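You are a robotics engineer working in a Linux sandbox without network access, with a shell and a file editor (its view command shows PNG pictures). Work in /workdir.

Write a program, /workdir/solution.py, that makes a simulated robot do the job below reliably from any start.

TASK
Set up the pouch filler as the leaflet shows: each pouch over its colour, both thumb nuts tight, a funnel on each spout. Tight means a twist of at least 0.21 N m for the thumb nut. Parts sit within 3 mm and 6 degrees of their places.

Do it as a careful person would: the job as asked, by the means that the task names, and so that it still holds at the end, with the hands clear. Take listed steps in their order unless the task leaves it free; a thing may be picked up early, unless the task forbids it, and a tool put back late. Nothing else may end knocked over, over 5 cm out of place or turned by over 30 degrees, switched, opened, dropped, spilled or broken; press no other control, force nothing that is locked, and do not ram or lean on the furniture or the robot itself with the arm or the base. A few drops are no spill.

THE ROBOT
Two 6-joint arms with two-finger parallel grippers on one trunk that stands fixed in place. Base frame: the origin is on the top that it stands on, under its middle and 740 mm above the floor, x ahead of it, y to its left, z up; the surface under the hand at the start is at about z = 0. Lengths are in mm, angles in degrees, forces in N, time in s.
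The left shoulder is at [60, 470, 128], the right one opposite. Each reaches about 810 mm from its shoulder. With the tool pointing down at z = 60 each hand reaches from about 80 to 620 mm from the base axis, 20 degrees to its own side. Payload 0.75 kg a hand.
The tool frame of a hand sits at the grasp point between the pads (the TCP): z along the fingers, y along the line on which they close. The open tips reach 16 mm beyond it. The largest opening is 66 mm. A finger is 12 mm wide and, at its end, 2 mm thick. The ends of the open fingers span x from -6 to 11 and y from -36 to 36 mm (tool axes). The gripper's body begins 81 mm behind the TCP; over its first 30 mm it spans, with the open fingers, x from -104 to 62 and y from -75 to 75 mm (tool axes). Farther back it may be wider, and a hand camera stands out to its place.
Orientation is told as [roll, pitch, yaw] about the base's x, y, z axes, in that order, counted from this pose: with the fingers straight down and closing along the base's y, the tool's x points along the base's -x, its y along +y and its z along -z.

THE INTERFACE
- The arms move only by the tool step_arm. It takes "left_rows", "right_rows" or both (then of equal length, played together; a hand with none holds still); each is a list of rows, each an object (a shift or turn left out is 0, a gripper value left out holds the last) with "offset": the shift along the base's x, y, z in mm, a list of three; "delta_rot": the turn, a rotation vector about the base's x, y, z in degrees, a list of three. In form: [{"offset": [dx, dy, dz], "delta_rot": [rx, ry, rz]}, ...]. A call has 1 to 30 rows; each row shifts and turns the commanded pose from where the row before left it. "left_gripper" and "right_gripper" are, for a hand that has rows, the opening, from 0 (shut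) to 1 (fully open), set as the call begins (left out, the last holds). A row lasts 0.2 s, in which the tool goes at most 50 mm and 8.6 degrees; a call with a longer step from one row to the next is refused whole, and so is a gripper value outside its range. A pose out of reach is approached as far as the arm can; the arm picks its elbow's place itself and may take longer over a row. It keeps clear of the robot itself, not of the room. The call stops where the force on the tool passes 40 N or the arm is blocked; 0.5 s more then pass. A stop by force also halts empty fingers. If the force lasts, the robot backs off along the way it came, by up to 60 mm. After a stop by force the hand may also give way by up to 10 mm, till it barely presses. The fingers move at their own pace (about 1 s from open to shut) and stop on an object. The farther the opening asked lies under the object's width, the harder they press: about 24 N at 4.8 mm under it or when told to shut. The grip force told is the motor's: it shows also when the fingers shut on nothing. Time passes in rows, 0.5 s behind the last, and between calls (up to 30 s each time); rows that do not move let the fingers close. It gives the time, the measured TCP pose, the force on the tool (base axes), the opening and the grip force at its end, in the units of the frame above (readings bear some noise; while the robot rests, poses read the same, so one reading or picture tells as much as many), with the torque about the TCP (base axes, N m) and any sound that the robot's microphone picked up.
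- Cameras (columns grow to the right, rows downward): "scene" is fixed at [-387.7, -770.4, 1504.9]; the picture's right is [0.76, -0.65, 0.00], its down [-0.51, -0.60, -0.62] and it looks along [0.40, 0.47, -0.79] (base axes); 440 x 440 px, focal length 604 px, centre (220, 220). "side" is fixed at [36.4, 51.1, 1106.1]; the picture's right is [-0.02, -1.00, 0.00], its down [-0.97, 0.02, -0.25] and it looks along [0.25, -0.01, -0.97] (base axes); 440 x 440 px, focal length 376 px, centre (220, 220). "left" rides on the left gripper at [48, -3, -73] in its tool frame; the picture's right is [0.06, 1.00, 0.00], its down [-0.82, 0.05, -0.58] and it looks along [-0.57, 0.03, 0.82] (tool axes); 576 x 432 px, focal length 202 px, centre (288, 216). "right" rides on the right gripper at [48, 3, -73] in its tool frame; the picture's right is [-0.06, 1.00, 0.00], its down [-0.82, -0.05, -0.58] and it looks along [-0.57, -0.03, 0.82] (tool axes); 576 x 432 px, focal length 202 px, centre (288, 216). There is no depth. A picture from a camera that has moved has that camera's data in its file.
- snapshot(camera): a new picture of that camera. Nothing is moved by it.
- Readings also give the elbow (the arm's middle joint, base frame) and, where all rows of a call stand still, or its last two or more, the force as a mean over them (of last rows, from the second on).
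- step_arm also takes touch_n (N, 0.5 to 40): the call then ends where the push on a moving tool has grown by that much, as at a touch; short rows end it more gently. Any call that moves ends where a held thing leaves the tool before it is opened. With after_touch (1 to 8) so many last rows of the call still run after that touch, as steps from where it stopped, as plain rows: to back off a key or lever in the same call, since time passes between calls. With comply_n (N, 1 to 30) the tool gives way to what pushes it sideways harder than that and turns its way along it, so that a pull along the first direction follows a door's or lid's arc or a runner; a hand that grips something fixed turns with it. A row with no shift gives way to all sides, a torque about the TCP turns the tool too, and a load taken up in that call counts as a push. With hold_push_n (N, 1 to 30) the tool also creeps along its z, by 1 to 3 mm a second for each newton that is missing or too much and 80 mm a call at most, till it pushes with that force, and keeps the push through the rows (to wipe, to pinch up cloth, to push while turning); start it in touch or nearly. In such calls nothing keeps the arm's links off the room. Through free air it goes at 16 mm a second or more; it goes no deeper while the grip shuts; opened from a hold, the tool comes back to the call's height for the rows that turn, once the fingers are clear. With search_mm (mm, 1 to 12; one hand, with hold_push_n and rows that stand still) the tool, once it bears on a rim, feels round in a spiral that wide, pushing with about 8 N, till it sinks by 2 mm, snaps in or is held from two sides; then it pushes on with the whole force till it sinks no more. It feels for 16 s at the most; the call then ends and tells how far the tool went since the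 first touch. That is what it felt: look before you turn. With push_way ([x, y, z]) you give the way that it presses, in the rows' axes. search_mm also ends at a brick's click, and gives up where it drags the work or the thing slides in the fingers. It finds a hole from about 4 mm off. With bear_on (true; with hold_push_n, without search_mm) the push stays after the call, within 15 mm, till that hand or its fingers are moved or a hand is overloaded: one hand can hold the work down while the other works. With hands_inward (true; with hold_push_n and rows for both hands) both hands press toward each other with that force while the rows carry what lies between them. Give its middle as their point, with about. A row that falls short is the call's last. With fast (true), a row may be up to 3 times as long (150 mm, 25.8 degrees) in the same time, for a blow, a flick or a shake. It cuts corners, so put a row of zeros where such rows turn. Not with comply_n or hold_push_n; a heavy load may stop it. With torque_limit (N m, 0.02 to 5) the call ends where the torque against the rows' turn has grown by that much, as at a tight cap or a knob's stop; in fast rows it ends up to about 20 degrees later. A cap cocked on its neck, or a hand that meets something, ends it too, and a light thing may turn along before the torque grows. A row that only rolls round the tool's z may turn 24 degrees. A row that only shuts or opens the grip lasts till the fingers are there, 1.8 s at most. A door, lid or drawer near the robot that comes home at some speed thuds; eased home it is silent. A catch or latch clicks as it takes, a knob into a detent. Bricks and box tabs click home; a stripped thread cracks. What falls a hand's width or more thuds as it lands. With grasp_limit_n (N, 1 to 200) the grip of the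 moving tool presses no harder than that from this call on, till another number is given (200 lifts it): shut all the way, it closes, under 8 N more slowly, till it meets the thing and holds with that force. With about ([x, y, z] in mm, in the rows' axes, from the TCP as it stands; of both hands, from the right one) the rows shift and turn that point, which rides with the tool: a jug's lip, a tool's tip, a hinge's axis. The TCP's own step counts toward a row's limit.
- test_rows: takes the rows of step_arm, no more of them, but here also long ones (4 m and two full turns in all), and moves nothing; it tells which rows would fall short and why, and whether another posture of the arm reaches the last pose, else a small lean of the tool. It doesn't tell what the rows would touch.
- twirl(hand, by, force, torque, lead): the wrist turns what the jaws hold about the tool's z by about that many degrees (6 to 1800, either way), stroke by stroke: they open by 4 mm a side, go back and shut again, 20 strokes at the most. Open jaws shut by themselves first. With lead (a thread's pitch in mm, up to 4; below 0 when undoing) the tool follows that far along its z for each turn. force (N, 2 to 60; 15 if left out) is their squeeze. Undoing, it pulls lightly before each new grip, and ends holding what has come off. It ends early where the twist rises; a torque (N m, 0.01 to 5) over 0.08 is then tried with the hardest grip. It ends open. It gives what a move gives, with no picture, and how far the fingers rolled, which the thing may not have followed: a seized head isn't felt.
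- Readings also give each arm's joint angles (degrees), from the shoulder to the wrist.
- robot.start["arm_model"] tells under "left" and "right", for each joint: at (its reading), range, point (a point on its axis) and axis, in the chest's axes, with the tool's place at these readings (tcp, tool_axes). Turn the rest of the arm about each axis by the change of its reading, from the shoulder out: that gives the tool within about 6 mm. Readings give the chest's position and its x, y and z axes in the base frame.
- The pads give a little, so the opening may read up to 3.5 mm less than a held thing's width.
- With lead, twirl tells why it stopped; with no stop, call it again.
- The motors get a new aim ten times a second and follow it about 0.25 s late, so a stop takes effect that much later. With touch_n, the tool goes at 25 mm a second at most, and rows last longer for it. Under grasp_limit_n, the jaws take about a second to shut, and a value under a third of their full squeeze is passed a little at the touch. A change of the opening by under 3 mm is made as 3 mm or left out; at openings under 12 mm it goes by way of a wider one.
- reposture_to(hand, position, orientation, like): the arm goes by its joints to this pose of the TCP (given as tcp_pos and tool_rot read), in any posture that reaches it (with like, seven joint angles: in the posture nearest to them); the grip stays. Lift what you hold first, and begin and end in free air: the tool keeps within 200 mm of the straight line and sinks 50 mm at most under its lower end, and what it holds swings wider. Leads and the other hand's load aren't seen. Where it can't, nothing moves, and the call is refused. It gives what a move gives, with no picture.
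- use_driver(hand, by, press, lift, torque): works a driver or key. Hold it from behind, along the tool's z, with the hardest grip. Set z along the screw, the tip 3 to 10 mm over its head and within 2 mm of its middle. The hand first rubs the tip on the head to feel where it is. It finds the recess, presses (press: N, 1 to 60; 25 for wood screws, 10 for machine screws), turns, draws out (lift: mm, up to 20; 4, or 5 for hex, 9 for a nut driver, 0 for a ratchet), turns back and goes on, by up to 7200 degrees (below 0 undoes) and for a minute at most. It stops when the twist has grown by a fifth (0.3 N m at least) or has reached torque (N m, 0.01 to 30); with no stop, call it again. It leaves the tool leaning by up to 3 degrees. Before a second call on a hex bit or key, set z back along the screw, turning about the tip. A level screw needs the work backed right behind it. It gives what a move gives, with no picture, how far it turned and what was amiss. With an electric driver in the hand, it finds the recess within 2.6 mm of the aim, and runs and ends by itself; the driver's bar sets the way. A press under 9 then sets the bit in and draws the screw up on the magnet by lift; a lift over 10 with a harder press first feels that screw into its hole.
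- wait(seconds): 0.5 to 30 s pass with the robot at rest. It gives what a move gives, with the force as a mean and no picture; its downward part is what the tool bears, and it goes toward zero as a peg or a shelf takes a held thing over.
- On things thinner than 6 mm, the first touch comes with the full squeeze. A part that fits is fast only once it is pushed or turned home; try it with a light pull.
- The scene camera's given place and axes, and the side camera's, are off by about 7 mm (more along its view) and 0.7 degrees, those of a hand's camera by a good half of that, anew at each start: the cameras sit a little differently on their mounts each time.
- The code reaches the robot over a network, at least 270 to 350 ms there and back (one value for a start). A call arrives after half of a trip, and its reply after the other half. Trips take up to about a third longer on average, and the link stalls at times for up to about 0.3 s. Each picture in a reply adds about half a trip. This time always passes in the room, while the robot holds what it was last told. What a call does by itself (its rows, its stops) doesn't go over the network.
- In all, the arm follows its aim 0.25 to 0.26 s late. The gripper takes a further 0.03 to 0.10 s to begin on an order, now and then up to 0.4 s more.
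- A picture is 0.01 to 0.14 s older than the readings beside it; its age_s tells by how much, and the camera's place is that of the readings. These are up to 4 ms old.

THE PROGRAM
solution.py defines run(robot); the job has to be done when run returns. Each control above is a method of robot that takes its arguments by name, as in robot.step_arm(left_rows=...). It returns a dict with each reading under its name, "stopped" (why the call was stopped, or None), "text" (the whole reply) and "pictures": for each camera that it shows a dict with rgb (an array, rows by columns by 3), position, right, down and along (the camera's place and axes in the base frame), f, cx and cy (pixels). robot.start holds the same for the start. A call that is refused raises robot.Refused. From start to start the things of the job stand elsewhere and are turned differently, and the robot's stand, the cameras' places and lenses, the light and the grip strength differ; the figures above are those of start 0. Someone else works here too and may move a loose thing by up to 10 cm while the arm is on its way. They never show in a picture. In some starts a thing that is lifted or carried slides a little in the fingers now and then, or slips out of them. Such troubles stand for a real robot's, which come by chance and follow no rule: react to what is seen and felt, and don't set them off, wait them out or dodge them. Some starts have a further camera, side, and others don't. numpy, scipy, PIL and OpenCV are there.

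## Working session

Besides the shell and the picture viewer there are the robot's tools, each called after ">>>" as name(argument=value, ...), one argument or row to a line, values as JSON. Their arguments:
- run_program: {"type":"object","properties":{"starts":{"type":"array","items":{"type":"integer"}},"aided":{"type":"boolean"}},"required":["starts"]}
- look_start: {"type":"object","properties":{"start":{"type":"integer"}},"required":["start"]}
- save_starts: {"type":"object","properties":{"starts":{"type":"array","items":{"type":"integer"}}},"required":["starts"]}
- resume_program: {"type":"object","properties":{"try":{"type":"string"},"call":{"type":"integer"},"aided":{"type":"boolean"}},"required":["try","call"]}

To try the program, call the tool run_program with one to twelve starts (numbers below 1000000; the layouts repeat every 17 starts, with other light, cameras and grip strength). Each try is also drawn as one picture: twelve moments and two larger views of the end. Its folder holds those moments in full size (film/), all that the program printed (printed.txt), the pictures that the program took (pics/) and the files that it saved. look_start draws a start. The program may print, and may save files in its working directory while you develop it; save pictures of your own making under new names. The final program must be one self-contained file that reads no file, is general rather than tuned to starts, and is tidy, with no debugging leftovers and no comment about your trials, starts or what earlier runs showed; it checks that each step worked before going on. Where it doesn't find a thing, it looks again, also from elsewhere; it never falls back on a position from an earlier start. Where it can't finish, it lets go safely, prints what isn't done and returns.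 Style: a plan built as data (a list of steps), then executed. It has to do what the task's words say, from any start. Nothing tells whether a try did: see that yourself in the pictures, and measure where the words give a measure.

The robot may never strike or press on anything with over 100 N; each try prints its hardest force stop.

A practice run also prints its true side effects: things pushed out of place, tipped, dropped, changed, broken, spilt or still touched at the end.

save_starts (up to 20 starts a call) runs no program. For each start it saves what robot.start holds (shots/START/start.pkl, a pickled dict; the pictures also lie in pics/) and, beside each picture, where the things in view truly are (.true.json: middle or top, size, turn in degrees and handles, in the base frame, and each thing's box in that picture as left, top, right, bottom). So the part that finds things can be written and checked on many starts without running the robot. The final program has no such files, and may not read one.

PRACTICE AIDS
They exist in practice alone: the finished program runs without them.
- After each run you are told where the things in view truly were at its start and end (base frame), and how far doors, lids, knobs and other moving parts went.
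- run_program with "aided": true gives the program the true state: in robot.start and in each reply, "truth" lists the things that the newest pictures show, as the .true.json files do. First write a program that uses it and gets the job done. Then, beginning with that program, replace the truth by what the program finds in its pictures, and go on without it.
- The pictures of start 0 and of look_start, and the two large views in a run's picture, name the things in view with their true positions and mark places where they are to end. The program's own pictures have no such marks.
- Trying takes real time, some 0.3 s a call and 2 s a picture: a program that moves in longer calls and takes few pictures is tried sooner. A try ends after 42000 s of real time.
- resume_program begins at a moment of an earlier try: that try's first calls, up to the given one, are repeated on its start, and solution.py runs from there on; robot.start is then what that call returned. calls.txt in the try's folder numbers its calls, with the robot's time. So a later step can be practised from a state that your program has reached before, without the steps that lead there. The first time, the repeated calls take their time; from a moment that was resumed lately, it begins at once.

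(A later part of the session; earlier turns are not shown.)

```bash
cd /workdir; ls; ls dev dev/src runs; wc -l dev/src/*.py; cat runs/014_start0/printed.txt | cut -c1-220 | head -300
```

```text
dev
pics
runs
shots
solution.py
start0
tools_list.py
v
dev:
P.json
ba1.py
base0.py
br.py
calls.py
ed.py
err1.py
err2.py
err3.py
exp1.py
exp2.py
exp3.py
exp4.py
exp5.py
fing1.py
fit0.py
fr1.py
fr2.py
harness.py
kin0.py
lay.py
lg.py
mk.sh
mont.py
off.py
pl.py
pr.py
sag.py
shp.py
shp2.py
sol.py
sq.py
src
t1.py
t2.py
t3.py
t4.py
t5.py
t6.py
tm.py
tracing.py

dev/src:
a_geometry.py
b_shapes.py
c_vision.py
d_finding.py
e_planning.py
f_motion.py
g_bench.py
h_skills.py
i_run.py

runs:
002_start0
003_start0
004_start12
004_start4
004_start7
005_start4
006_start4
007_start11
007_start15
007_start5
008_start0
008_start13
008_start2
009_start0
010_start0
011_start0
012_start0
013_start0
014_start0
  146 dev/src/a_geometry.py
  155 dev/src/b_shapes.py
  245 dev/src/c_vision.py
  154 dev/src/d_finding.py
  198 dev/src/e_planning.py
  137 dev/src/f_motion.py
  141 dev/src/g_bench.py
  118 dev/src/h_skills.py
  141 dev/src/i_run.py
 1435 total
scene bri[240  26] sta[363  47] rac[288 375] hol[442 344] kal[118  63] kal[ 450 -314] car[ 145 -307] car[ 331 -226] nut[472 206] nut[166 169] fun[664 288] fun[612 439] fun[454 457] fun[141 265] gauge [-4.7 -1.5]
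greenness [-3.27 -5.25  9.9   9.22]
cp 54 RELAY bridge right 1.4 [240.  28.] [118. -86.] lean 5
 58 pick  bridge s0.96/104 e[-0.7 -0.6  0.7] y-0.4 t0.0/0 slip [-0.4 -0.1  0.3  0.1  0.  -0.1]
 61 pick  bridge s0.97/105 e[-0.5  0.2  0.5] y-0.3 t0.0/0 slip [-0.4 -0.1  0.4  0.1  0.  -0.1]
  gripped [ 0.3 -0.7 -1.1] 43.5 [ 0.7 -0.4 -0.1] 23.9
   refit 0.90>0.95 kept
 71 pick  bridge s0.90/96 e[-0.6  0.8 -0.4] y-0.3 t0.1/0 slip [-0.9 -0.3  0.3  0.1 -0.  -0.1]
 77 put_down  bridge s0.89/96 e[-2.2  0.3 -0. ] y0.7 t0.1/0 slip [0. 0. 0. 0. 0. 0.]
 87 put_down  bridge s0.97/105 e[-0.3 -0.  -0.1] y0.3 t0.0/0 slip [ 1.6 -0.6 -0.5 -0.2 -0.  -0.1]
cp 87 RELAY nut left 2.2 [473. 207.] [217. -85.] lean 10
 94 pick  nut s0.97/27 e[-1.2  0.8  0.1] y0.0 t0.0/0 slip [-2.5  0.2 -1.1 -0.1 -0.6 -0.1]
 96 pick  nut s0.87/28 e[-1.5  0.9  0.8] y0.0 t0.0/0 slip [-2.3  0.1 -0.6  0.1 -0.5 -0.2]
  gripped [ 0.1 -0.3  0.2] 27.9 [1.  0.6 0. ] 23.6
   refit 0.94>0.94 kept
 106 pick  nut s0.94/17 e[-3.   0.4  1.7] y0.0 t0.6/0 slip [-2.5  0.1 -0.5 -0.3 -0.5 -0.1]
 110 put_down  nut s0.94/17 e[-2.   0.8  2. ] y0.0 t0.7/0 slip [-0.7  1.2  0.7  0.  -0.2  0.1]
 120 put_down  nut s0.87/27 e[-0.5 -0.3  0.2] y0.0 t0.0/0 slip [-0.8  1.   0.7  0.1 -0.2  0.1]
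cp 120 STEP rack left 0.9 [292. 374.] [367.  48.] lean 0
 124 pick  rack s0.99/95 e[-2.5  0.3  0.7] y0.5 t0.0/0 slip [-3.1  0.   0.3 -0.1 -0.  -0.1]
 126 pick  rack s0.99/76 e[-1.3  0.5  0.8] y0.5 t0.0/0 slip [-2.6  0.   0.6 -0.   0.2 -0.1]
  gripped [ 0.1  0.3 -0.2] 16.6 [-0.3 -0.1 -0.8] 24.0
   refit 0.97>0.97 kept
 134 pick  rack s0.97/37 e[-2.8 -0.  -1.7] y0.8 t0.9/1 slip [-3.4 -0.4 -2.4 -0.2 -0.5 -0. ]
   refit 0.82>0.84 kept
 140 seat  stand s0.98/49 e[ 0.6  0.  -0.6] y0.4 t0.1/0 rack s0.82/37 e[-0.9 -0.1  0.5] y-0.2 t0.7/0 slip [-1.1 -0.   0.2  0.   0.   0. ]
 143 seat  stand s0.98/44 e[ 1.1  0.  -0.6] y0.5 t0.1/0 rack s0.87/37 e[-0.4 -0.1  0.2] y0.5 t0.4/1 slip [-0.8 -0.   0.1 -0.   0.  -0. ]
    over [ 0.2 -0.1  9.6  0.1 -0.1  0.4] [1.9, -2.8, -2.7] [-1.5  0.1 12.4]
    z6 [-1.1  1.   4.6 -0.   0.2  0.2] [0.1, 0.3, -2.3] [0.4 1.2 2.6]
    z-2 [-0.6 -0.6  3.  -0.3 -0.5 -0.2] [-0.7, -1.0, -0.1] [-0.4  0.6 -1.9]
    felt [ 0.2 -1.4 -0.6 -0.  -0.4 -0.1] [1.7, -3.0, 5.3] [-1.2  1.5  1.7]
 157 seat  rack s0.99/94 e[0.2 0.4 0.4] y0.5 t0.1/0 slip [-0.7  0.2  0.1  0.1 -0.   0. ]
  result [ 0.1 -0.7  0.1 -0.2  0.1  0. ]
cp 157 STEP kale left 0.1 [118.  61.] [363. 134.] lean 10
 161 pick  kale s0.67/72 e[-0.3 -0.4 -0.7] y-0.1 t0.0/0 slip [ 0.9  1.5  0.7 -0.1 -0.1 -0. ]
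 164 pick  kale s0.64/81 e[-0.3 -0.5 -0.8] y-0.1 t0.0/0 slip [ 0.6  1.7  0.8  0.  -0.1 -0. ]
  gripped [-0.6 -0.6  0.3] 11.1 [-1.5 -0.4 -1.1] 8.9
   refit 0.55>0.71 [ 0.8 -1.6 -0.8  0.6 -0.6  0.3]
 173 pick  kale s0.73/64 e[ 0.  -1.5 -0.9] y0.8 t1.1/1 slip [ 0.2  1.5  1.   0.  -0.1  0. ]
 178 seat  rack s0.97/37 e[2.2 0.5 0.4] y0.9 t0.1/0 kale s0.64/61 e[ 2.   2.3 -2.2] y0.8 t1.0/0 slip [ 3.4 -0.3 -0.7  0.3  0.6  0.4]
   refit 0.56>0.59 kept
 180 seat  rack s0.97/38 e[1.7 0.5 0.4] y0.9 t0.1/0 kale s0.56/56 e[ 0.9  3.1 -1.3] y0.9 t0.3/1 slip [ 2.2  0.2 -0.3  0.   0.3  0.3]
    over [ 0.5  0.1 41.9  0.1 -0.   0. ] [1.3, -1.0, -0.1] [-0.1  4.4  4.5]
    z-2 [ 0.5 -0.5 -1.4  0.  -0.  -0.3] [-0.9, -0.7, 3.2] [ 0.   3.3 -7.3]
 197 seat  kale s0.73/33 e[0.8 0.3 1.4] y-0.4 t1.7/0 slip [ 2.3 -0.8 -0.4  0.2  0.3  0.2]
  result [-1.8  1.   2.3  1.6  0.6 -0.3]
cp 197 STEP kale right 0.9 [ 445. -313.] [364.  71.] lean 40
 202 pick  kale s0.80/53 e[ 0.8 -0.8 -0.6] y-0.7 t0.0/0 slip [-0.   0.1  0.1 -0.3  0.1 -0. ]
 204 pick  kale s0.76/61 e[ 1.1 -0.4 -0.6] y-1.1 t0.0/0 slip [-0.  -0.  -0.3 -0.1  0.   0. ]
  gripped [-0.7  0.4  0.8] 11.3 [-1.1  0.8  1. ] 8.9
   refit 0.45>0.81 [ 2.1 -0.4 -0.8 -0.   0.5  7.7]
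 215 pick  kale s0.83/61 e[ 1.8 -1.9 -1.3] y3.0 t0.5/0 slip [0. 0. 0. 0. 0. 0.]
   refit 0.48>0.58 kept
 220 seat  rack s0.55/16 e[1.7 0.5 0.4] y0.9 t0.1/0 kale s0.48/56 e[ 2.9  3.3 -1.5] y3.3 t0.2/1 slip [1.2 1.1 0.3 0.  0.1 0.2]
   refit 0.49>0.60 [ 2.   0.3 -1.2  0.2  0.6 -1.6]
 223 seat  rack s0.61/24 e[1.6 0.4 0.4] y0.8 t0.1/0 kale s0.61/56 e[ 2.3  3.8 -1.7] y1.0 t0.8/1 slip [ 1.3  0.6  1.1 -0.1 -0.   0.2]
    over [ 0.1  0.3 43.3  0.3 -0.2 -0. ] [-0.2, -0.9, 0.7] [-0.2 -0.4 -8.2]
    z-2 [ 0.1 -0.2 -1.8 -0.2  0.1 -0.2] [0.0, 0.3, 1.6] [-0.9  0.2 -6.8]
 240 seat  kale s0.75/30 e[ 1.8  0.5 -1.8] y-0.9 t2.2/0 slip [ 1.4  0.7  1.4 -0.2  0.1  0.2]
  result [ 1.7 -2.  -1.  -1.5 -1.5 -1.8]
cp 240 STEP carrot right 0.5 [ 331. -227.] [367.  18.] lean 20
 244 pick  carrot s0.63/81 e[1.5 0.4 0.1] y-0.7 t0.0/0 slip [-0.4 -0.4  0.7 -0.1 -0.2 -0.1]
 247 pick  carrot s0.62/87 e[1.5 0.5 0.6] y-0.4 t0.0/0 slip [-0.9 -0.2  1.3 -0.2 -0.4 -0.1]
  gripped [-0.3 -0.2 -1. ] 11.5 [-0.1  0.1 -2. ] 7.9
   refit 0.59>0.68 kept
 255 pick  carrot s0.59/61 e[ 2.1  1.3 -0.8] y0.4 t0.2/1 slip [-0.9  0.4 -0.6 -0.  -0.1 -0.1]
   refit 0.40>0.56 [-1.6  1.4 -2.1 -0.5 -3.3 -1.1]
 261 seat  rack s0.81/34 e[1.3 0.4 0.4] y0.8 t0.1/0 carrot s0.60/70 e[-0.9  5.3 -3.5] y-3.1 t6.3/1 slip [ 1.8  0.8  1.1 -0.1  0.1  0.2]
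 263 seat  rack s0.91/33 e[1.5 0.5 0.4] y0.8 t0.1/0 carrot s0.56/63 e[-0.7  5.1 -4.2] y-3.3 t0.1/6 slip [ 2.   0.9  1.2 -0.2  0.2  0.2]
    over [-0.9  1.2 40.9  0.1  0.3  0. ] [0.5, 1.6, 0.8] [ 1.7 -1.6 -5.8]
    z-2 [-1.   0.9  2.4  0.3  0.1  0. ] [-0.5, -0.7, 0.4] [ 3.4 -1.8 -6. ]
 280 seat  carrot s0.40/36 e[-0.9  1.2  5.7] y-4.8 t0.5/0 slip [ 1.6  1.2  1.2 -0.2  0.1  0.2]
  result [-0.5  0.7  6.3  0.5  0.1  1.5]
cp 280 STEP carrot right 0.2 [ 146. -306.] [369. -37.] lean 10
 284 pick  carrot s0.62/72 e[ 0.6 -0.  -0.2] y-0.8 t0.0/0 slip [-0.3  0.2 -0.9  0.  -0.1 -0. ]
 286 pick  carrot s0.68/81 e[ 0.6 -0.1 -0.1] y-0.6 t0.0/0 slip [-0.4  0.4 -0.8 -0.1 -0.1 -0. ]
  gripped [ 0.3  0.6 -0.1] 11.5 [-0.3  0.5 -1. ] 8.5
   refit 0.39>0.61 [-2.1  0.8  1.8 -0.1 -6.8  0.4]
 294 pick  carrot s0.62/64 e[ 2.2  0.4 -0.4] y0.7 t1.7/1 slip [ 0.1  0.6 -0.5 -0.1 -0.   0.1]
   refit 0.31>0.62 [ 0.4 -0.3 -2.  -1.4  3.6  4.4]
 299 seat  rack s0.96/27 e[0.8 0.8 0.4] y0.6 t0.1/0 carrot s0.64/46 e[ 3.3  1.7 -0.9] y2.2 t4.0/4 slip [ 0.8  0.4  0.8 -0.1  0.   0.1]
 302 seat  rack s0.87/30 e[1.1 0.5 0.4] y0.4 t0.1/0 carrot s0.58/47 e[ 3.1  0.8 -0.8] y2.6 t0.3/1 slip [ 1.1 -0.2  0.4 -0.   0.2  0.1]
    over [-0.4  0.6 39.1  0.1  0.1  0.1] [3.4, 4.1, 0.2] [-2.4 -2.3  7.6]
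    z-2 [ 0.9 -1.   0.8  0.2 -0.  -0.1] [-0.9, -0.6, 0.2] [-1.9  0.3 -6.1]
 319 seat  carrot s0.64/35 e[1.4 0.  2. ] y-0.6 t0.5/0 slip [ 1.   0.4  1.  -0.1  0.   0.1]
  result [-2.5 -0.9  2.5  0.1  0.5 -2. ]
cp 319 STEP bridge left 0.3 [119. -83.] [364.  45.] lean 5
 325 pick  bridge s0.97/107 e[-0.5 -0.5 -0.1] y0.3 t0.0/0 slip [ 1.7  1.1  0.2 -0.   0.1  0. ]
 328 pick  bridge s0.97/106 e[-0.5 -0.3  0.1] y0.2 t0.0/0 slip [ 1.2  1.2  0.1 -0.  -0.  -0. ]
  gripped [ 0.2  0.6 -0.9] 43.5 [-0.3  0.7 -0.8] 24.3
   refit 0.80>0.95 [-1.7 -0.7 -0.6 -0.  -0.5  0.1]
 338 pick  bridge s0.96/94 e[-0.3 -0.1 -0.7] y0.4 t0.7/0 slip [1.3 1.  0.1 0.  0.  0.1]
 346 seat  stand s0.89/14 e[ 1.   0.  -0.6] y0.7 t0.1/0 bridge s0.97/94 e[-0.1  0.8 -0.7] y0.6 t0.7/1 slip [ 1.   1.1 -0.9 -0.  -0.   0.2]
 348 seat  stand s0.00/0 e[-0.8 -0.  -0.6] y0.6 t0.1/0 bridge s0.93/94 e[-1.3  0.6 -0.6] y0.6 t0.2/1 slip [-1.1  1.6 -0.3 -0.  -0.1  0.1]
    over [-0.2  0.3 26.3  0.2  0.   0.2] [-0.1, -0.4, -3.8] [-1.9  0.1 13.5]
    z21 [ 0.8 -1.3 20.8 -0.3 -0.2 -0.1] [3.3, -5.1, -0.2] [-0.4  3.1 11.5]
    z14 [ 0.5  0.8 14.8 -0.1  0.2  0. ] [2.5, -4.4, -0.6] [-0.9  2.1 10.3]
    z6 [ 0.5  0.3  7.1  0.1 -0.1 -0.2] [3.4, -4.0, -1.0] [-2.9  0.6  9.3]
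    z-2 [ 1.1  0.  -1.1  0.  -0.3 -0. ] [3.0, -3.1, 0.4] [-4.5  0.2  8.4]
 360 seat  bridge s0.99/103 e[ 1.1 -4.  -1.4] y0.5 t0.3/0 slip [ 3.1 -2.5 -1.4 -0.3  0.8  0.1]
  result [ 2.9 -5.  -2.6 -0.2  0.2 -0.1]
cp 360 STEP nut left 1.3 [166. 169.] [358. 197.] lean 0
 364 pick  nut s0.84/26 e[-0.1  0.7  0.2] y0.0 t0.0/0 slip [ 0.2  2.3  0.1 -0.3  0.1 -0. ]
 366 pick  nut s0.82/27 e[-1.   0.8  0.5] y0.0 t0.0/0 slip [-1.1  2.2  0.7 -0.2  0.1  0. ]
  gripped [0.6 0.3 0.1] 27.7 [ 0.2  0.6 -0.3] 23.6
   refit 0.88>0.93 kept
 375 pick  nut s0.88/16 e[-0.8 -1.3  1.5] y0.0 t0.4/0 slip [-0.5  0.6  0.9 -0.1  0.1 -0. ]
 379 seat  stand s0.83/78 e[ 2.7  1.8 -0.6] y-0.1 t0.1/0 nut s0.94/16 e[1.2 1.5 2.6] y0.0 t0.6/0 slip [3.4 1.1 1.7 0.2 0.6 0.1]
 382 seat  stand s0.84/78 e[ 3.4  3.8 -0.6] y0.3 t0.1/0 nut s0.94/16 e[0.6 3.5 3.5] y0.0 t0.6/0 slip [2.6 3.2 2.2 0.3 0.5 0.1]
    over [-0.5 -0.   7.4 -0.1  0.1 -0.1] [0.0, -0.5, -0.6] [-1.5  3.3  2.7]
    z2 [ 0.7  0.5  3.5  0.  -0.6  0. ] [-0.6, 0.3, 2.0] [-0.9  1.5 -7.6]
    z-2 [ 0.2 -0.7  0.2 -0.  -0.  -0. ] [-1.5, 0.8, 7.6] [-0.4  3.3 -9.4]
  twirl [364.36 199.71 149.02] {'stopped': None, 'time': 738.5, 'fingers rolled': 940.0, 'strokes': 6}
  twirl [362.99 201.35 148.75] {'stopped': 'the twist at the wrist rose to the torque asked for', 'time': 765.7, 'fingers rolled': 110.0, 'strokes': 3}
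 398 seat  nut s0.95/27 e[1.7 1.2 0.8] y0.0 t2.5/0 slip [ 4.   1.9 -0.4 -0.1  0.7  0.1]
  result [-1.2 -2.1 -6.1  2.3 -0.8  0.3]
cp 398 STEP nut right 1.4 [216. -85.] [370. -99.] lean 0
 404 pick  nut s0.88/26 e[0.6 0.7 0.6] y0.0 t0.0/0 slip [ 0.1  0.9 -1.1  0.3 -0.3  0.1]
 406 pick  nut s0.00/27 e[-20.4  57.7   0.6] y0.0 t0.0/0 slip [-0.   0.1  0.9  0.1 -0.2  0.1]
Taking the nut up again: the nut is no longer where it was seen
  survey kale [361. 133.  71.] 0.59/123
  survey nut [217. -84.  11.] 0.00/170
  survey funnel [141. 265.  29.] 0.58/259
scene sta[363  47] hol[443 344] fun[665 289] fun[612 439] fun[454 458] fun[141 265] nut[ 238 -142] gauge [-4.5 -1.9]
cp 462 STEP nut right 1.7 [ 238. -142.] [ 368. -103.] lean 0
 467 pick  nut s0.75/26 e[ 0.5  1.8 -0.3] y0.0 t0.0/0 slip [-0.  -0.2 -2.1 -0.   0.   0. ]
 470 pick  nut s0.69/27 e[ 0.4  2.2 -0.1] y0.0 t0.0/0 slip [ 0.  -0.  -1.4 -0.   0.   0. ]
  gripped [-0.2  0.8  0.6] 27.7 [-1.2  1.4 -0.4] 24.0
   refit 0.88>0.92 kept
 480 pick  nut s0.88/15 e[0.6 0.6 2.8] y0.0 t0.4/1 slip [0. 0. 0. 0. 0. 0.]
 484 seat  stand s0.90/53 e[ 0.4  0.8 -0.9] y0.5 t0.1/0 nut s0.81/15 e[ 0.3 -2.1  2.5] y0.0 t0.3/0 slip [-0.6 -2.3  0.8  0.1 -0.3 -0. ]
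 487 seat  stand s0.91/55 e[ 0.3  1.1 -0.9] y0.4 t0.1/0 nut s0.88/15 e[ 0.2 -2.   2.6] y0.0 t0.3/0 slip [-0.4 -2.1  0.5  0.1 -0.3 -0. ]
    over [ 2.8 -1.6  5.4 -0.1 -0.3 -0.4] [3.0, 4.0, 0.2] [-0.6 -0.8  6.1]
    z2 [-1.1  1.1  4.5  0.3 -0.   0.3] [2.9, 2.6, 1.6] [-2.1  0.3  3.9]
    z-2 [-1.6  1.6  4.4  0.4 -0.3 -0.2] [-1.0, -0.5, 13.2] [  2.9  -2.7 -12.3]
    felt [-1.3  0.7  4.4  0.4 -0.4 -0.1] [-0.6, 0.4, 9.1] [  2.5  -1.8 -12.3]
  twirl [ 365.47 -108.42  159.6 ] {'stopped': 'the grip shut on nothing', 'time': 980.0, 'heard': 'thud', 'fingers rolled': 260.0, 'strokes': 2}
  twirl [ 365.47 -108.43  159.5 ] {'stopped': 'the jaws are shut, and hold nothing', 'time': 982.3, 'fingers rolled': 0.0, 'strokes': 0}
  twirl [ 365.47 -108.43  159.4 ] {'stopped': 'the jaws are shut, and hold nothing', 'time': 984.6, 'fingers rolled': 0.0, 'strokes': 0}
  twirl [ 365.47 -108.43  159.3 ] {'stopped': 'the jaws are shut, and hold nothing', 'time': 986.9, 'fingers rolled': 0.0, 'strokes': 0}
 506 seat  nut s0.00/26 e[   3.1 -306.4    5.8] y0.0 t0.5/0 slip [-1.1 -0.1  0.7 -0.  -0.3  0. ]
  result [-4.2 -7.6 -0.6 -0.4  0.4 -0.1]
cp 506 STEP funnel left 0.5 [143. 267.] [364. -37.] lean 30
 510 pick  funnel s0.88/57 e[-0.7 -0.2  0.6] y0.0 t0.0/0 slip [ 0.   0.1 -0.4 -0.3  0.3  0. ]
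 512 pick  funnel s0.89/59 e[-0.6 -0.4  0.6] y0.0 t0.0/0 slip [-0.   0.  -0.2 -0.3  0.4  0. ]
  gripped [-0.6 -0.1 -0.4] 51.4 [ 0.6 -0.6 -0.6] 24.2
   refit 0.32>0.82 [-2.1  0.8 -0.3  0.6 -0.  -1. ]
 522 pick  funnel s0.83/58 e[-1.  -0.2  0.7] y0.0 t0.7/1 slip [0. 0. 0. 0. 0. 0.]
 526 seat  bridge s0.92/23 e[-0.   0.4  0.7] y0.2 t0.3/0 funnel s0.71/32 e[-0.6  0.1  1.4] y0.0 t0.4/0 slip [-0.3 -0.3 -0.1  0.4 -0.3 -0.2]
 529 seat  bridge s0.88/22 e[-0.   0.3  0.7] y0.1 t0.3/0 funnel s0.71/22 e[-0.6  0.1  1.2] y0.0 t0.3/1 slip [-0.5 -0.4 -0.   0.5 -0.2  0. ]
    over [-0.4 -1.1 14.  -0.2 -0.1 -0.1] [-0.6, 0.6, 0.4] [ 3.1  1.3 -3.2]
    z10 [ 0.8  0.2  8.7 -0.1  0.   0. ] [0.5, -0.9, 1.7] [ 2.4  1.1 -2.1]
    z4 [0.9 0.5 3.  0.  0.1 0.1] [0.6, -1.8, 1.3] [-0.5 -0.6 -0.7]
    z-2 [ 0.6  0.3  2.6  0.2 -0.2  0. ] [0.7, -1.6, -0.4] [-1.3 -1.1 -4.9]
    felt [ 1.7 -1.5 -0.   0.2 -0.4 -0.5] [1.7, -0.6, 6.6] [-2.3  0.9 -2.3]
 544 seat  funnel s0.80/37 e[-1.4  0.3  0.8] y0.0 t1.2/0 slip [-0.6 -0.5 -0.2  0.4 -0.3 -0.1]
  result [-0.1  0.1  0.3  1.3 -0.   0.4]
cp 544 STEP funnel left 0.3 [454. 458.] [364.  19.] lean 20
 548 pick  funnel s0.91/54 e[-1.2  0.9  1.2] y0.0 t0.0/0 slip [-1.8 -0.1 -2.  -0.2  0.  -0.2]
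 551 pick  funnel s0.95/55 e[-1.4  0.8  1.1] y0.0 t0.0/0 slip [-2.2 -0.3 -1.7 -0.2 -0.1 -0.2]
  gripped [-0.8  0.2  0. ] 50.6 [-0.6  0.  -0.4] 23.6
   refit 0.92>0.93 kept
 560 pick  funnel s0.92/49 e[-0.7  0.4  2. ] y0.0 t0.5/0 slip [-1.1 -0.8 -0.8 -0.2  0.2 -0.1]
 565 seat  bridge s0.95/38 e[-0.2 -0.1  0.7] y0.5 t0.3/0 funnel s0.90/29 e[-0.8  0.1  1.9] y0.0 t0.8/1 slip [-0.4 -0.6  0.3  0.3 -0.4 -0.1]
 568 seat  bridge s0.97/31 e[-0.5  0.   0.7] y0.4 t0.3/0 funnel s0.83/17 e[-1.6 -0.2  2. ] y0.0 t0.2/1 slip [-1.  -0.1  0.1  0.4 -0.6 -0. ]
    over [-0.4  0.2 14.7 -0.1 -0.1 -0.1] [0.5, -0.8, -0.5] [ 1.6  2.2 13.2]
    z10 [-0.4  0.8  9.  -0.   0.  -0. ] [1.2, -1.3, -0.1] [2.1 0.9 0.1]
    z4 [-0.2 -0.5  8.3 -0.2 -0.1 -0.2] [0.1, 0.3, 1.0] [-0.2 -0.3 -3.9]
    felt [ 1.3 -2.   1.5  0.2  0.3 -0.4] [2.8, -2.4, 3.7] [-1.6  1.3  3. ]
    z-2 [-0.2  1.4  1.8 -0.1 -0.5  0.4] [3.5, -4.7, 1.6] [-1.6  1.6 10.8]
 583 seat  funnel s0.94/16 e[-0.5 -0.2  1.5] y0.0 t0.4/0 slip [ 0.2 -0.3  1.1  0.4 -0.4 -0. ]
  result [-0.9  0.3  1.1  0.1  0.2  0.1]
cp 583 STEP funnel left 0.1 [613. 440.] [363.  73.] lean 10
 587 pick  funnel s0.98/51 e[0.1 2.4 1.9] y0.0 t0.0/0 slip [-0.1 -0.2 -1.4 -0.   0.  -0. ]
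 589 pick  funnel s0.98/53 e[0.4 2.6 2. ] y0.0 t0.0/0 slip [-0.  -0.  -1.1 -0.   0.   0. ]
  gripped [-0.2  0.7  0.3] 51.0 [-0.4  0.6 -0.2] 23.8
   refit 0.94>0.95 kept
 598 pick  funnel s0.94/51 e[0.6 2.1 3.7] y0.0 t0.4/1 slip [0. 0. 0. 0. 0. 0.]
 603 seat  bridge s0.92/35 e[ 0.1 -0.9  0.7] y0.5 t0.3/0 funnel s0.94/29 e[0.  0.4 1.7] y0.0 t0.7/2 slip [ 1.1  0.3  0.3 -0.1  0.1 -0. ]
 606 seat  bridge s0.97/28 e[ 0.1 -0.   0.7] y0.3 t0.3/0 funnel s0.91/21 e[-0.1  0.7  1.6] y0.0 t0.4/2 slip [ 1.   0.7  0.6  0.   0.1 -0. ]
    over [-0.2  0.1 14.5 -0.  -0.2 -0. ] [2.0, -4.3, 1.0] [1.8 3.3 8. ]
    z10 [ 0.4  0.3 11.6 -0.1 -0.2  0. ] [3.6, -4.1, 0.7] [1.4 3.  7.1]
    z4 [ 1.5  0.1  6.8 -0.4 -0.2 -0.1] [-0.2, 2.7, -0.7] [-1.3  0.  -6. ]
    z-2 [ 1.4  0.4  0.8 -0.2 -0.3  0.3] [1.0, -0.7, 10.5] [-2.1  0.3 -7.4]
 616 seat  funnel s0.00/0 e[1.3 1.2 1.2] y0.0 t0.5/0 slip [ 1.   0.2  0.4  0.   0.1 -0. ]
  result [ 2.1 -0.4  0.9 -0.3 -0.6  0.3]
cp 616 STEP funnel left 0.9 [662. 293.] [361. 138.] lean 40
 621 pick  funnel s0.89/42 e[0.4 2.  3.9] y0.0 t0.0/0 slip [-0.2 -0.1 -0.2 -0.3 -0.1 -0. ]
 623 pick  funnel s0.89/46 e[0.6 2.3 3.9] y0.0 t0.0/0 slip [-0.  -0.   0.2 -0.   0.1 -0. ]
  gripped [-0.6 -0.   0.5] 50.6 [0.5 0.2 0.6] 23.7
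   refit 0.57>0.74 [ 0.7  0.3 -0.4  1.6 -0.7  5. ]
 633 pick  funnel s0.75/33 e[0.1 1.8 3.1] y0.0 t1.8/1 slip [0. 0. 0. 0. 0. 0.]
 640 seat  bridge s0.97/31 e[0.1 0.5 0.7] y0.5 t0.3/0 funnel s0.70/35 e[-0.   0.8 -0.8] y0.0 t0.7/1 slip [ 0.8  0.6 -1.8 -0.2  0.2  0.3]
 643 seat  bridge s0.91/30 e[0.3 1.  0.7] y1.1 t0.3/0 funnel s0.90/28 e[-1.3  2.2  1.2] y0.0 t1.0/2 slip [-0.6  1.1 -0.6  0.1 -0.1  0.5]
    over [-0.1  0.5 14.9  0.1 -0.   0.2] [0.5, -1.5, 0.0] [-2.  1.  4.]
    z10 [-0.3 -0.6 10.6 -0.4 -0.3 -0.3] [-0.8, 0.0, 0.6] [ 0.5  0.6 -5.4]
    z4 [ 1.2 -0.1  6.6 -0.2 -0.1  0.2] [1.4, -0.2, 2.9] [-0.7  0.7 -7.8]
    z-2 [ 1.3  1.2 -0.2 -0.  -0.3  0.1] [0.2, 1.1, 5.6] [-2.2 -0.3 -9.1]
 657 seat  funnel s0.87/13 e[0.2 0.5 0.7] y0.0 t1.1/0 slip [ 0.5  0.6 -0.8  0.   0.1  0.3]
  result [ 1.6 -1.1  0.4 -0.1 -1.4 -0.1]
cp 657 
```

```bash
cd /workdir/dev; cat src/a_geometry.py src/b_shapes.py
```

```text
"""Sets up the pouch filler: rack, pouches, bridge, thumb nuts and funnels.

Both hand cameras first survey the table. One fit of the things' outlines to all these
pictures gives the things' poses and the errors of the arms' readings. The job is then
a list of steps, each of which picks one part, seats it and checks the result in new
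pictures. Lengths are in mm, angles in degrees; poses are 4 x 4 matrices.
"""
import itertools
from collections import namedtuple

import cv2
import numpy as np
from scipy.sparse.csgraph import dijkstra
from scipy.spatial import ConvexHull
from scipy.spatial.transform import Rotation
from scipy.stats import siegelslopes


# ---------------------------------------------------------------------------- poses

X, Y, Z = 0, 1, 2
UP = np.array([0.0, 0.0, 1.0])
inv = np.linalg.inv
norm = np.linalg.norm


def shift(x=0.0, y=0.0, z=0.0):
    pose = np.eye(4)
    pose[:3, 3] = x, y, z
    return pose


def spin(axis, degrees):
    """The turn about one axis; an array of angles gives an array of poses."""
    angle = np.radians(degrees)
    pose = np.zeros(np.shape(angle) + (4, 4)) + np.eye(4)
    i, j = (axis + 1) % 3, (axis + 2) % 3
    pose[..., i, i] = pose[..., j, j] = np.cos(angle)
    pose[..., j, i], pose[..., i, j] = np.sin(angle), -np.sin(angle)
    return pose


def carry(pose, points):
    return points @ np.swapaxes(pose[..., :3, :3], -1, -2) + pose[..., None, :3, 3]


def nudged(pose, step):
    """The pose shifted by step[:3] and turned about its own origin by step[3:]."""
    result = pose.copy()
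    result[:3, :3] = Rotation.from_rotvec(np.radians(step[3:])).as_matrix() @ pose[:3, :3]
    result[:3, 3] += step[:3]
    return result


def gap(start, end):
    """The step that nudges start into end."""
    turn = Rotation.from_matrix(end[:3, :3] @ start[:3, :3].T).as_rotvec(degrees=True)
    return np.r_[end[:3, 3] - start[:3, 3], turn]


def tilt_of(pose):
    return np.degrees(np.arccos(np.clip(pose[2, 2], -1, 1)))


def heading_of(pose):
    return np.degrees(np.arctan2(pose[1, 0], pose[0, 0]))


def unit(vectors):
    return vectors / (norm(vectors, axis=-1, keepdims=True) + 1e-12)


# ----------------------------------------------------------------------- kinematics

UPPER_ARM, ELBOW_OFFSET, FOREARM, HAND = 300.0, 59.55, 300.0, 199.8
FINGERS_DOWN = spin(Y, 180)
JOINT_LOW = np.array([-170, -95, 35, -130, 12, -168])
JOINT_HIGH = np.array([170, 64, 168, 130, 120, 168])


class Chain:
    """One arm's kinematics, with the errors of its readings and of its camera's mount.

    error holds six joint offsets, the shoulder's shift and the mount's shift and turn.
    """

    SPREAD = np.array([1, 1, 1, 3, 2, 3, 3, 3, 3, 5, 5, 5, 0.5, 0.5, 0.5])

    def __init__(self, side, mount):
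        self.side = side
        self.shoulder = np.array([60.0, 470.0 * side, 128.0])
        self.signs = np.array([-side, 1, 1, -side, 1, -side])
        self.given_mount = mount
        self.error = np.zeros(15)

    def frames(self, joints):
        """The poses of the six links and of the tool, as the readings tell them."""
        q = np.moveaxis(joints * self.signs, -1, 0)
        links = [shift(*self.shoulder) @ spin(Z, q[0]), spin(Y, q[1]),
                 shift(ELBOW_OFFSET, 0, UPPER_ARM) @ spin(Y, q[2] - 90),
                 shift(FOREARM) @ spin(X, q[3]), spin(Y, q[4]), spin(X, q[5]),
                 shift(HAND) @ spin(Y, 90)]
        return list(itertools.accumulate(links, np.matmul))

    def solve(self, tool):
        """The joint angles that read as this tool pose; NaN where it is out of reach."""
        x, y, z = np.moveaxis(tool[..., :3, 3] - HAND * tool[..., :3, 2] - self.shoulder, -1, 0)
        reach, upper = np.hypot(x, y), np.hypot(UPPER_ARM, ELBOW_OFFSET)
        crank = np.arctan2(ELBOW_OFFSET, UPPER_ARM)
        cosine = (reach**2 + z**2 - upper**2 - FOREARM**2) / (2 * upper * FOREARM)
        bend = np.arccos(np.where(abs(cosine) <= 1, cosine, np.nan))
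        lean = np.arctan2(reach, z) - np.arctan2(FOREARM * np.sin(bend), upper + FOREARM * cosine)
        arm = np.degrees([np.arctan2(y, x), lean - crank, bend + crank])
        m = spin(Y, 90 - arm[1] - arm[2]) @ spin(Z, -arm[0]) @ tool @ spin(Y, -90)
        wrist = np.degrees([np.arctan2(m[..., 1, 0], -m[..., 2, 0]),
                            np.arccos(np.clip(m[..., 0, 0], -1, 1)),
                            np.arctan2(m[..., 0, 1], m[..., 0, 2])])
        return np.moveaxis(np.concatenate([arm, wrist]), 0, -1) * self.signs

    def true_frames(self, joints):
        return [shift(*self.error[6:9]) @ f for f in self.frames(joints + self.error[:6])]

    def true_tool(self, joints):
        return self.true_frames(joints)[-1]

    def joints_for(self, tool):
        """The joint readings at which the tool truly has this pose."""
        return self.solve(shift(*-self.error[6:9]) @ tool) - self.error[:6]

    @property
    def mount(self):
        return nudged(self.given_mount, self.error[9:])


def read_tool(reading, hand):
    pose = shift(*reading[hand + "_tcp_pos"])
    pose[:3, :3] = Rotation.from_euler("xyz", reading[hand + "_tool_rot"], degrees=True).as_matrix()
    return pose @ FINGERS_DOWN


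def read_camera(picture):
    pose = shift(*picture["position"])
    axes = np.array([picture["right"], picture["down"], picture["along"]]).T
    u, _, v = np.linalg.svd(axes)
    pose[:3, :3] = u @ v
    return pose


# --------------------------------------------------------------------------- shapes

def block(length, width, low, high, x=0.0, y=0.0):
    return np.array(list(itertools.product(
        (x - length / 2, x + length / 2), (y - width / 2, y + width / 2), (low, high))))


def circle(radius, z, x=0.0, y=0.0, sides=24):
    angle = np.arange(sides) * 2 * np.pi / sides
    return np.c_[x + radius * np.cos(angle), y + radius * np.sin(angle), np.full(sides, z)]


def lathe(*profile, **where):
    """The corners of a round piece whose profile is given as (radius, z) pairs."""
    return np.concatenate([circle(radius, z, **where) for radius, z in profile])


def rim(radius, z, x, sides):
    """Edge samples of the upper rim of a round hole."""
    out, up = circle(1, 0, sides=sides), np.tile(UP, (sides, 1))
    stretch = np.cross(up, out) * 2 * np.pi * radius / sides
    return np.stack([circle(radius, z, x, sides=sides), stretch, -out, up], 1)


def edge_samples(hull, spacing=5.0):
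    """Points on a convex piece's edges, each with its stretch of edge and both face normals."""
    samples = []
    normals = hull.equations[:, :3]
    for face, corners in enumerate(hull.simplices):
        for corner, other in enumerate(hull.neighbors[face]):
            if other > face and normals[face] @ normals[other] < 0.99999:
                start, end = hull.points[np.delete(corners, corner)]
                count = int(norm(end - start) / spacing) + 1
                step = (end - start) / count
                samples += [(start + step * (k + 0.5), step, normals[face], normals[other])
                            for k in range(count)]
    return np.array(samples)


class Shape:
    """A union of convex pieces, each of one colour, standing on z = 0.

    Only those edges of the pieces that `trusted` picks are looked for in pictures. rests are
    the poses in which it may lie about; turned by period about z, it looks the same.
    """

    def __init__(self, *pieces, holes=(), trusted=None, rests=(np.eye(4),), period=180):
        self.colour, self.rests, self.period = pieces[0][0].replace("white", "pale"), rests, period
        hulls = [ConvexHull(corners) for _, corners in pieces]
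        planes = [np.unique(hull.equations.round(5), axis=0) for hull in hulls]
        self.planes = np.concatenate(planes)
        self.firsts = np.cumsum([0] + [len(p) for p in planes[:-1]])
        self.piece_colours = np.array([colour for colour, _ in pieces])
        self.pieces = [corners for _, corners in pieces]
        self.corners = np.concatenate(self.pieces)
        self.middle = (self.corners.min(0) + self.corners.max(0)) / 2
        self.radius = norm(self.corners - self.middle, axis=1).max()
        samples = [edge_samples(hull) for hull in hulls]
        skin = np.concatenate([self.corners] + [s[:, 0] for s in samples])
        self.skin = skin[np.unique(skin // 14, axis=0, return_index=True)[1]]
        if trusted:
            samples = [s[trusted(*s[:, 0].T)] for s in samples]
        self.samples = np.concatenate(samples + list(holes))
        counts = [len(s) for s in samples] + [len(h) for h in holes]
        self.colours = np.repeat(list(self.piece_colours) + [self.colour] * len(holes), counts)
        self.in_hole = np.repeat([False] * len(samples) + [True] * len(holes), counts)

    def distance(self, points):
        """How far the points are outside the shape, at least."""
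        heights = points @ self.planes[:, :3].T + self.planes[:, 3]
        return np.maximum.reduceat(heights, self.firsts, axis=-1).min(-1)

    def hides(self, eye, points, margin, colours=None):
        """Which points lie behind the shape, or before a piece of it that has their colour."""
        start = self.planes[:, :3] @ eye + self.planes[:, 3] - margin
        rate = (points - eye) @ self.planes[:, :3].T + 1e-9
        enter = np.maximum.reduceat(np.where(rate < 0, -start / rate, 0), self.firsts, axis=1)
        leave = np.minimum.reduceat(np.where(rate > 0, -start / rate, 99), self.firsts, axis=1)
        counts = enter < 1
        if colours is not None:
            counts |= colours[:, None] == self.piece_colours
        return ((np.maximum(enter, 0) < leave) & counts).any(1)


def lying(turn, corners):
    """The pose in which a shape, turned like this, rests on the table."""
    return shift(z=-carry(turn, corners)[:, 2].min()) @ turn


def pouch_shape(colour):
    along = np.sin(np.linspace(0, 2 * np.pi, 16, endpoint=False))
    along = np.arcsin(along) / (np.pi / 2)
    across = np.where(abs(np.arange(16) - 8) < 4, -1, 1) * (1 - along**2)
    sections = ((0, 37.8, 15), (25, 40.6, 18.7), (55, 43.4, 13.5), (80, 44.9, 4.9), (98, 43, 1.3))
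    body = np.concatenate([np.c_[half_width * along, half_depth * across, np.full(16, z)]
                           for z, half_width, half_depth in sections])
    return Shape((colour, body), ("pale", lathe((7.9, 101.6), (7.9, 106.4), sides=16)),
                 ("pale", lathe((4.55, 106.4), (4.55, 118.1), sides=16)),
                 rests=(np.eye(4), lying(spin(X, 98), body), lying(spin(X, -98), body)))


def finger_shape(sign):
    """A finger in the tool frame, with its gripping face at y = 0."""
    blade = np.array([(9, 0.3, 16.7), (-1.3, 0, 15.9), (-1.3, 2, 15.9), (-27.6, 7.3, -57),
                      (9.4, 38, -37), (-22, 30, -57)])
    pieces = blade, block(50, 66, -68, -41, y=41), np.r_[blade[[0, 3, 4]], [(22, 8, -46)]]
    return Shape(*[("dark", piece * (1, sign, 1)) for piece in pieces],
                 trusted=lambda x, y, z: (z > -25) & (abs(y) < 14))


POST_X, POST_SHOULDER, POST_TOP, DECK = 150.0, 120.0, 141.0, 14.0
SLOTS_X = 57.0 * np.array([-1.5, -0.5, 0.5, 1.5])
BRIDGE_THICK = 10.0

STAND = Shape(
    ("pale", block(334.9, 130.1, 0, DECK)),
    *[("pale", lathe((radius, low), (radius, high), x=x, sides=12)) for x in (-POST_X, POST_X)
      for radius, low, high in ((8, DECK, POST_SHOULDER), (3.9, POST_SHOULDER, 140.4))],
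    trusted=lambda x, y, z: (z > 110) | (z > DECK - 0.01) & ((abs(x) > 165) | (abs(y) > 60)))
RACK = Shape(("white", block(235.7, 103, 0, 40.3)), trusted=lambda x, y, z: z > 25)
BRIDGE = Shape(("blue", block(336.3, 44, 0, BRIDGE_THICK)), trusted=lambda x, y, z: z > 1,
               holes=[rim(12.65, BRIDGE_THICK, x, 16) for x in SLOTS_X]
               + [rim(5.1, BRIDGE_THICK, x, 8) for x in (-POST_X, POST_X)])
KNOB = lathe((15.2, 6), (15.2, 19.2), sides=8)
NUT = Shape(("dark", KNOB), ("brass", lathe((9, 0), (9, 6), sides=8)),
            trusted=lambda x, y, z: np.hypot(x, y) > 12, period=45)
FUNNEL_PIECES = [lathe((26.3, 56.3), (26.3, 40), (13.5, 18)), lathe((15.8, 9.5), (15.8, 17)),
                 lathe((10.5, 0), (10.5, 18))]
FUNNEL = Shape(*[("pale", piece) for piece in FUNNEL_PIECES], period=0,
               rests=(np.eye(4), lying(spin(Y, 72), np.concatenate(FUNNEL_PIECES))))
POUCHES = {colour: pouch_shape(colour) for colour in ("kale", "carrot")}
HOLDER = Shape(("dark", block(134.7, 134.7, 0, 13.7)), trusted=lambda x, y, z: z > 13, period=90)
FINGERS = {sign: finger_shape(sign) for sign in (-1, 1)}
PAD = np.array([3.8, 0.0, 12.3])


class Thing:
    """A shape with a pose: in the base frame, or in the tool frame of the arm that bears it."""

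    def __init__(self, name, shape, pose, bearer=None):
        self.name, self.shape, self.pose, self.bearer = name, shape, pose, bearer
        self.error, self.squash = np.zeros(6), 1.0

    @property
    def middle(self):
        return carry(self.pose, self.shape.middle[None])[0]

    @property
    def pivot(self):
        """The frame in which its pose is in doubt: upright at its origin, or along it at the pads."""
        if self.bearer:
            return shift(*PAD) @ spin(Y, np.degrees(np.arctan2(self.pose[0, 2], self.pose[2, 2])))
        return shift(*self.pose[:3, 3])
```

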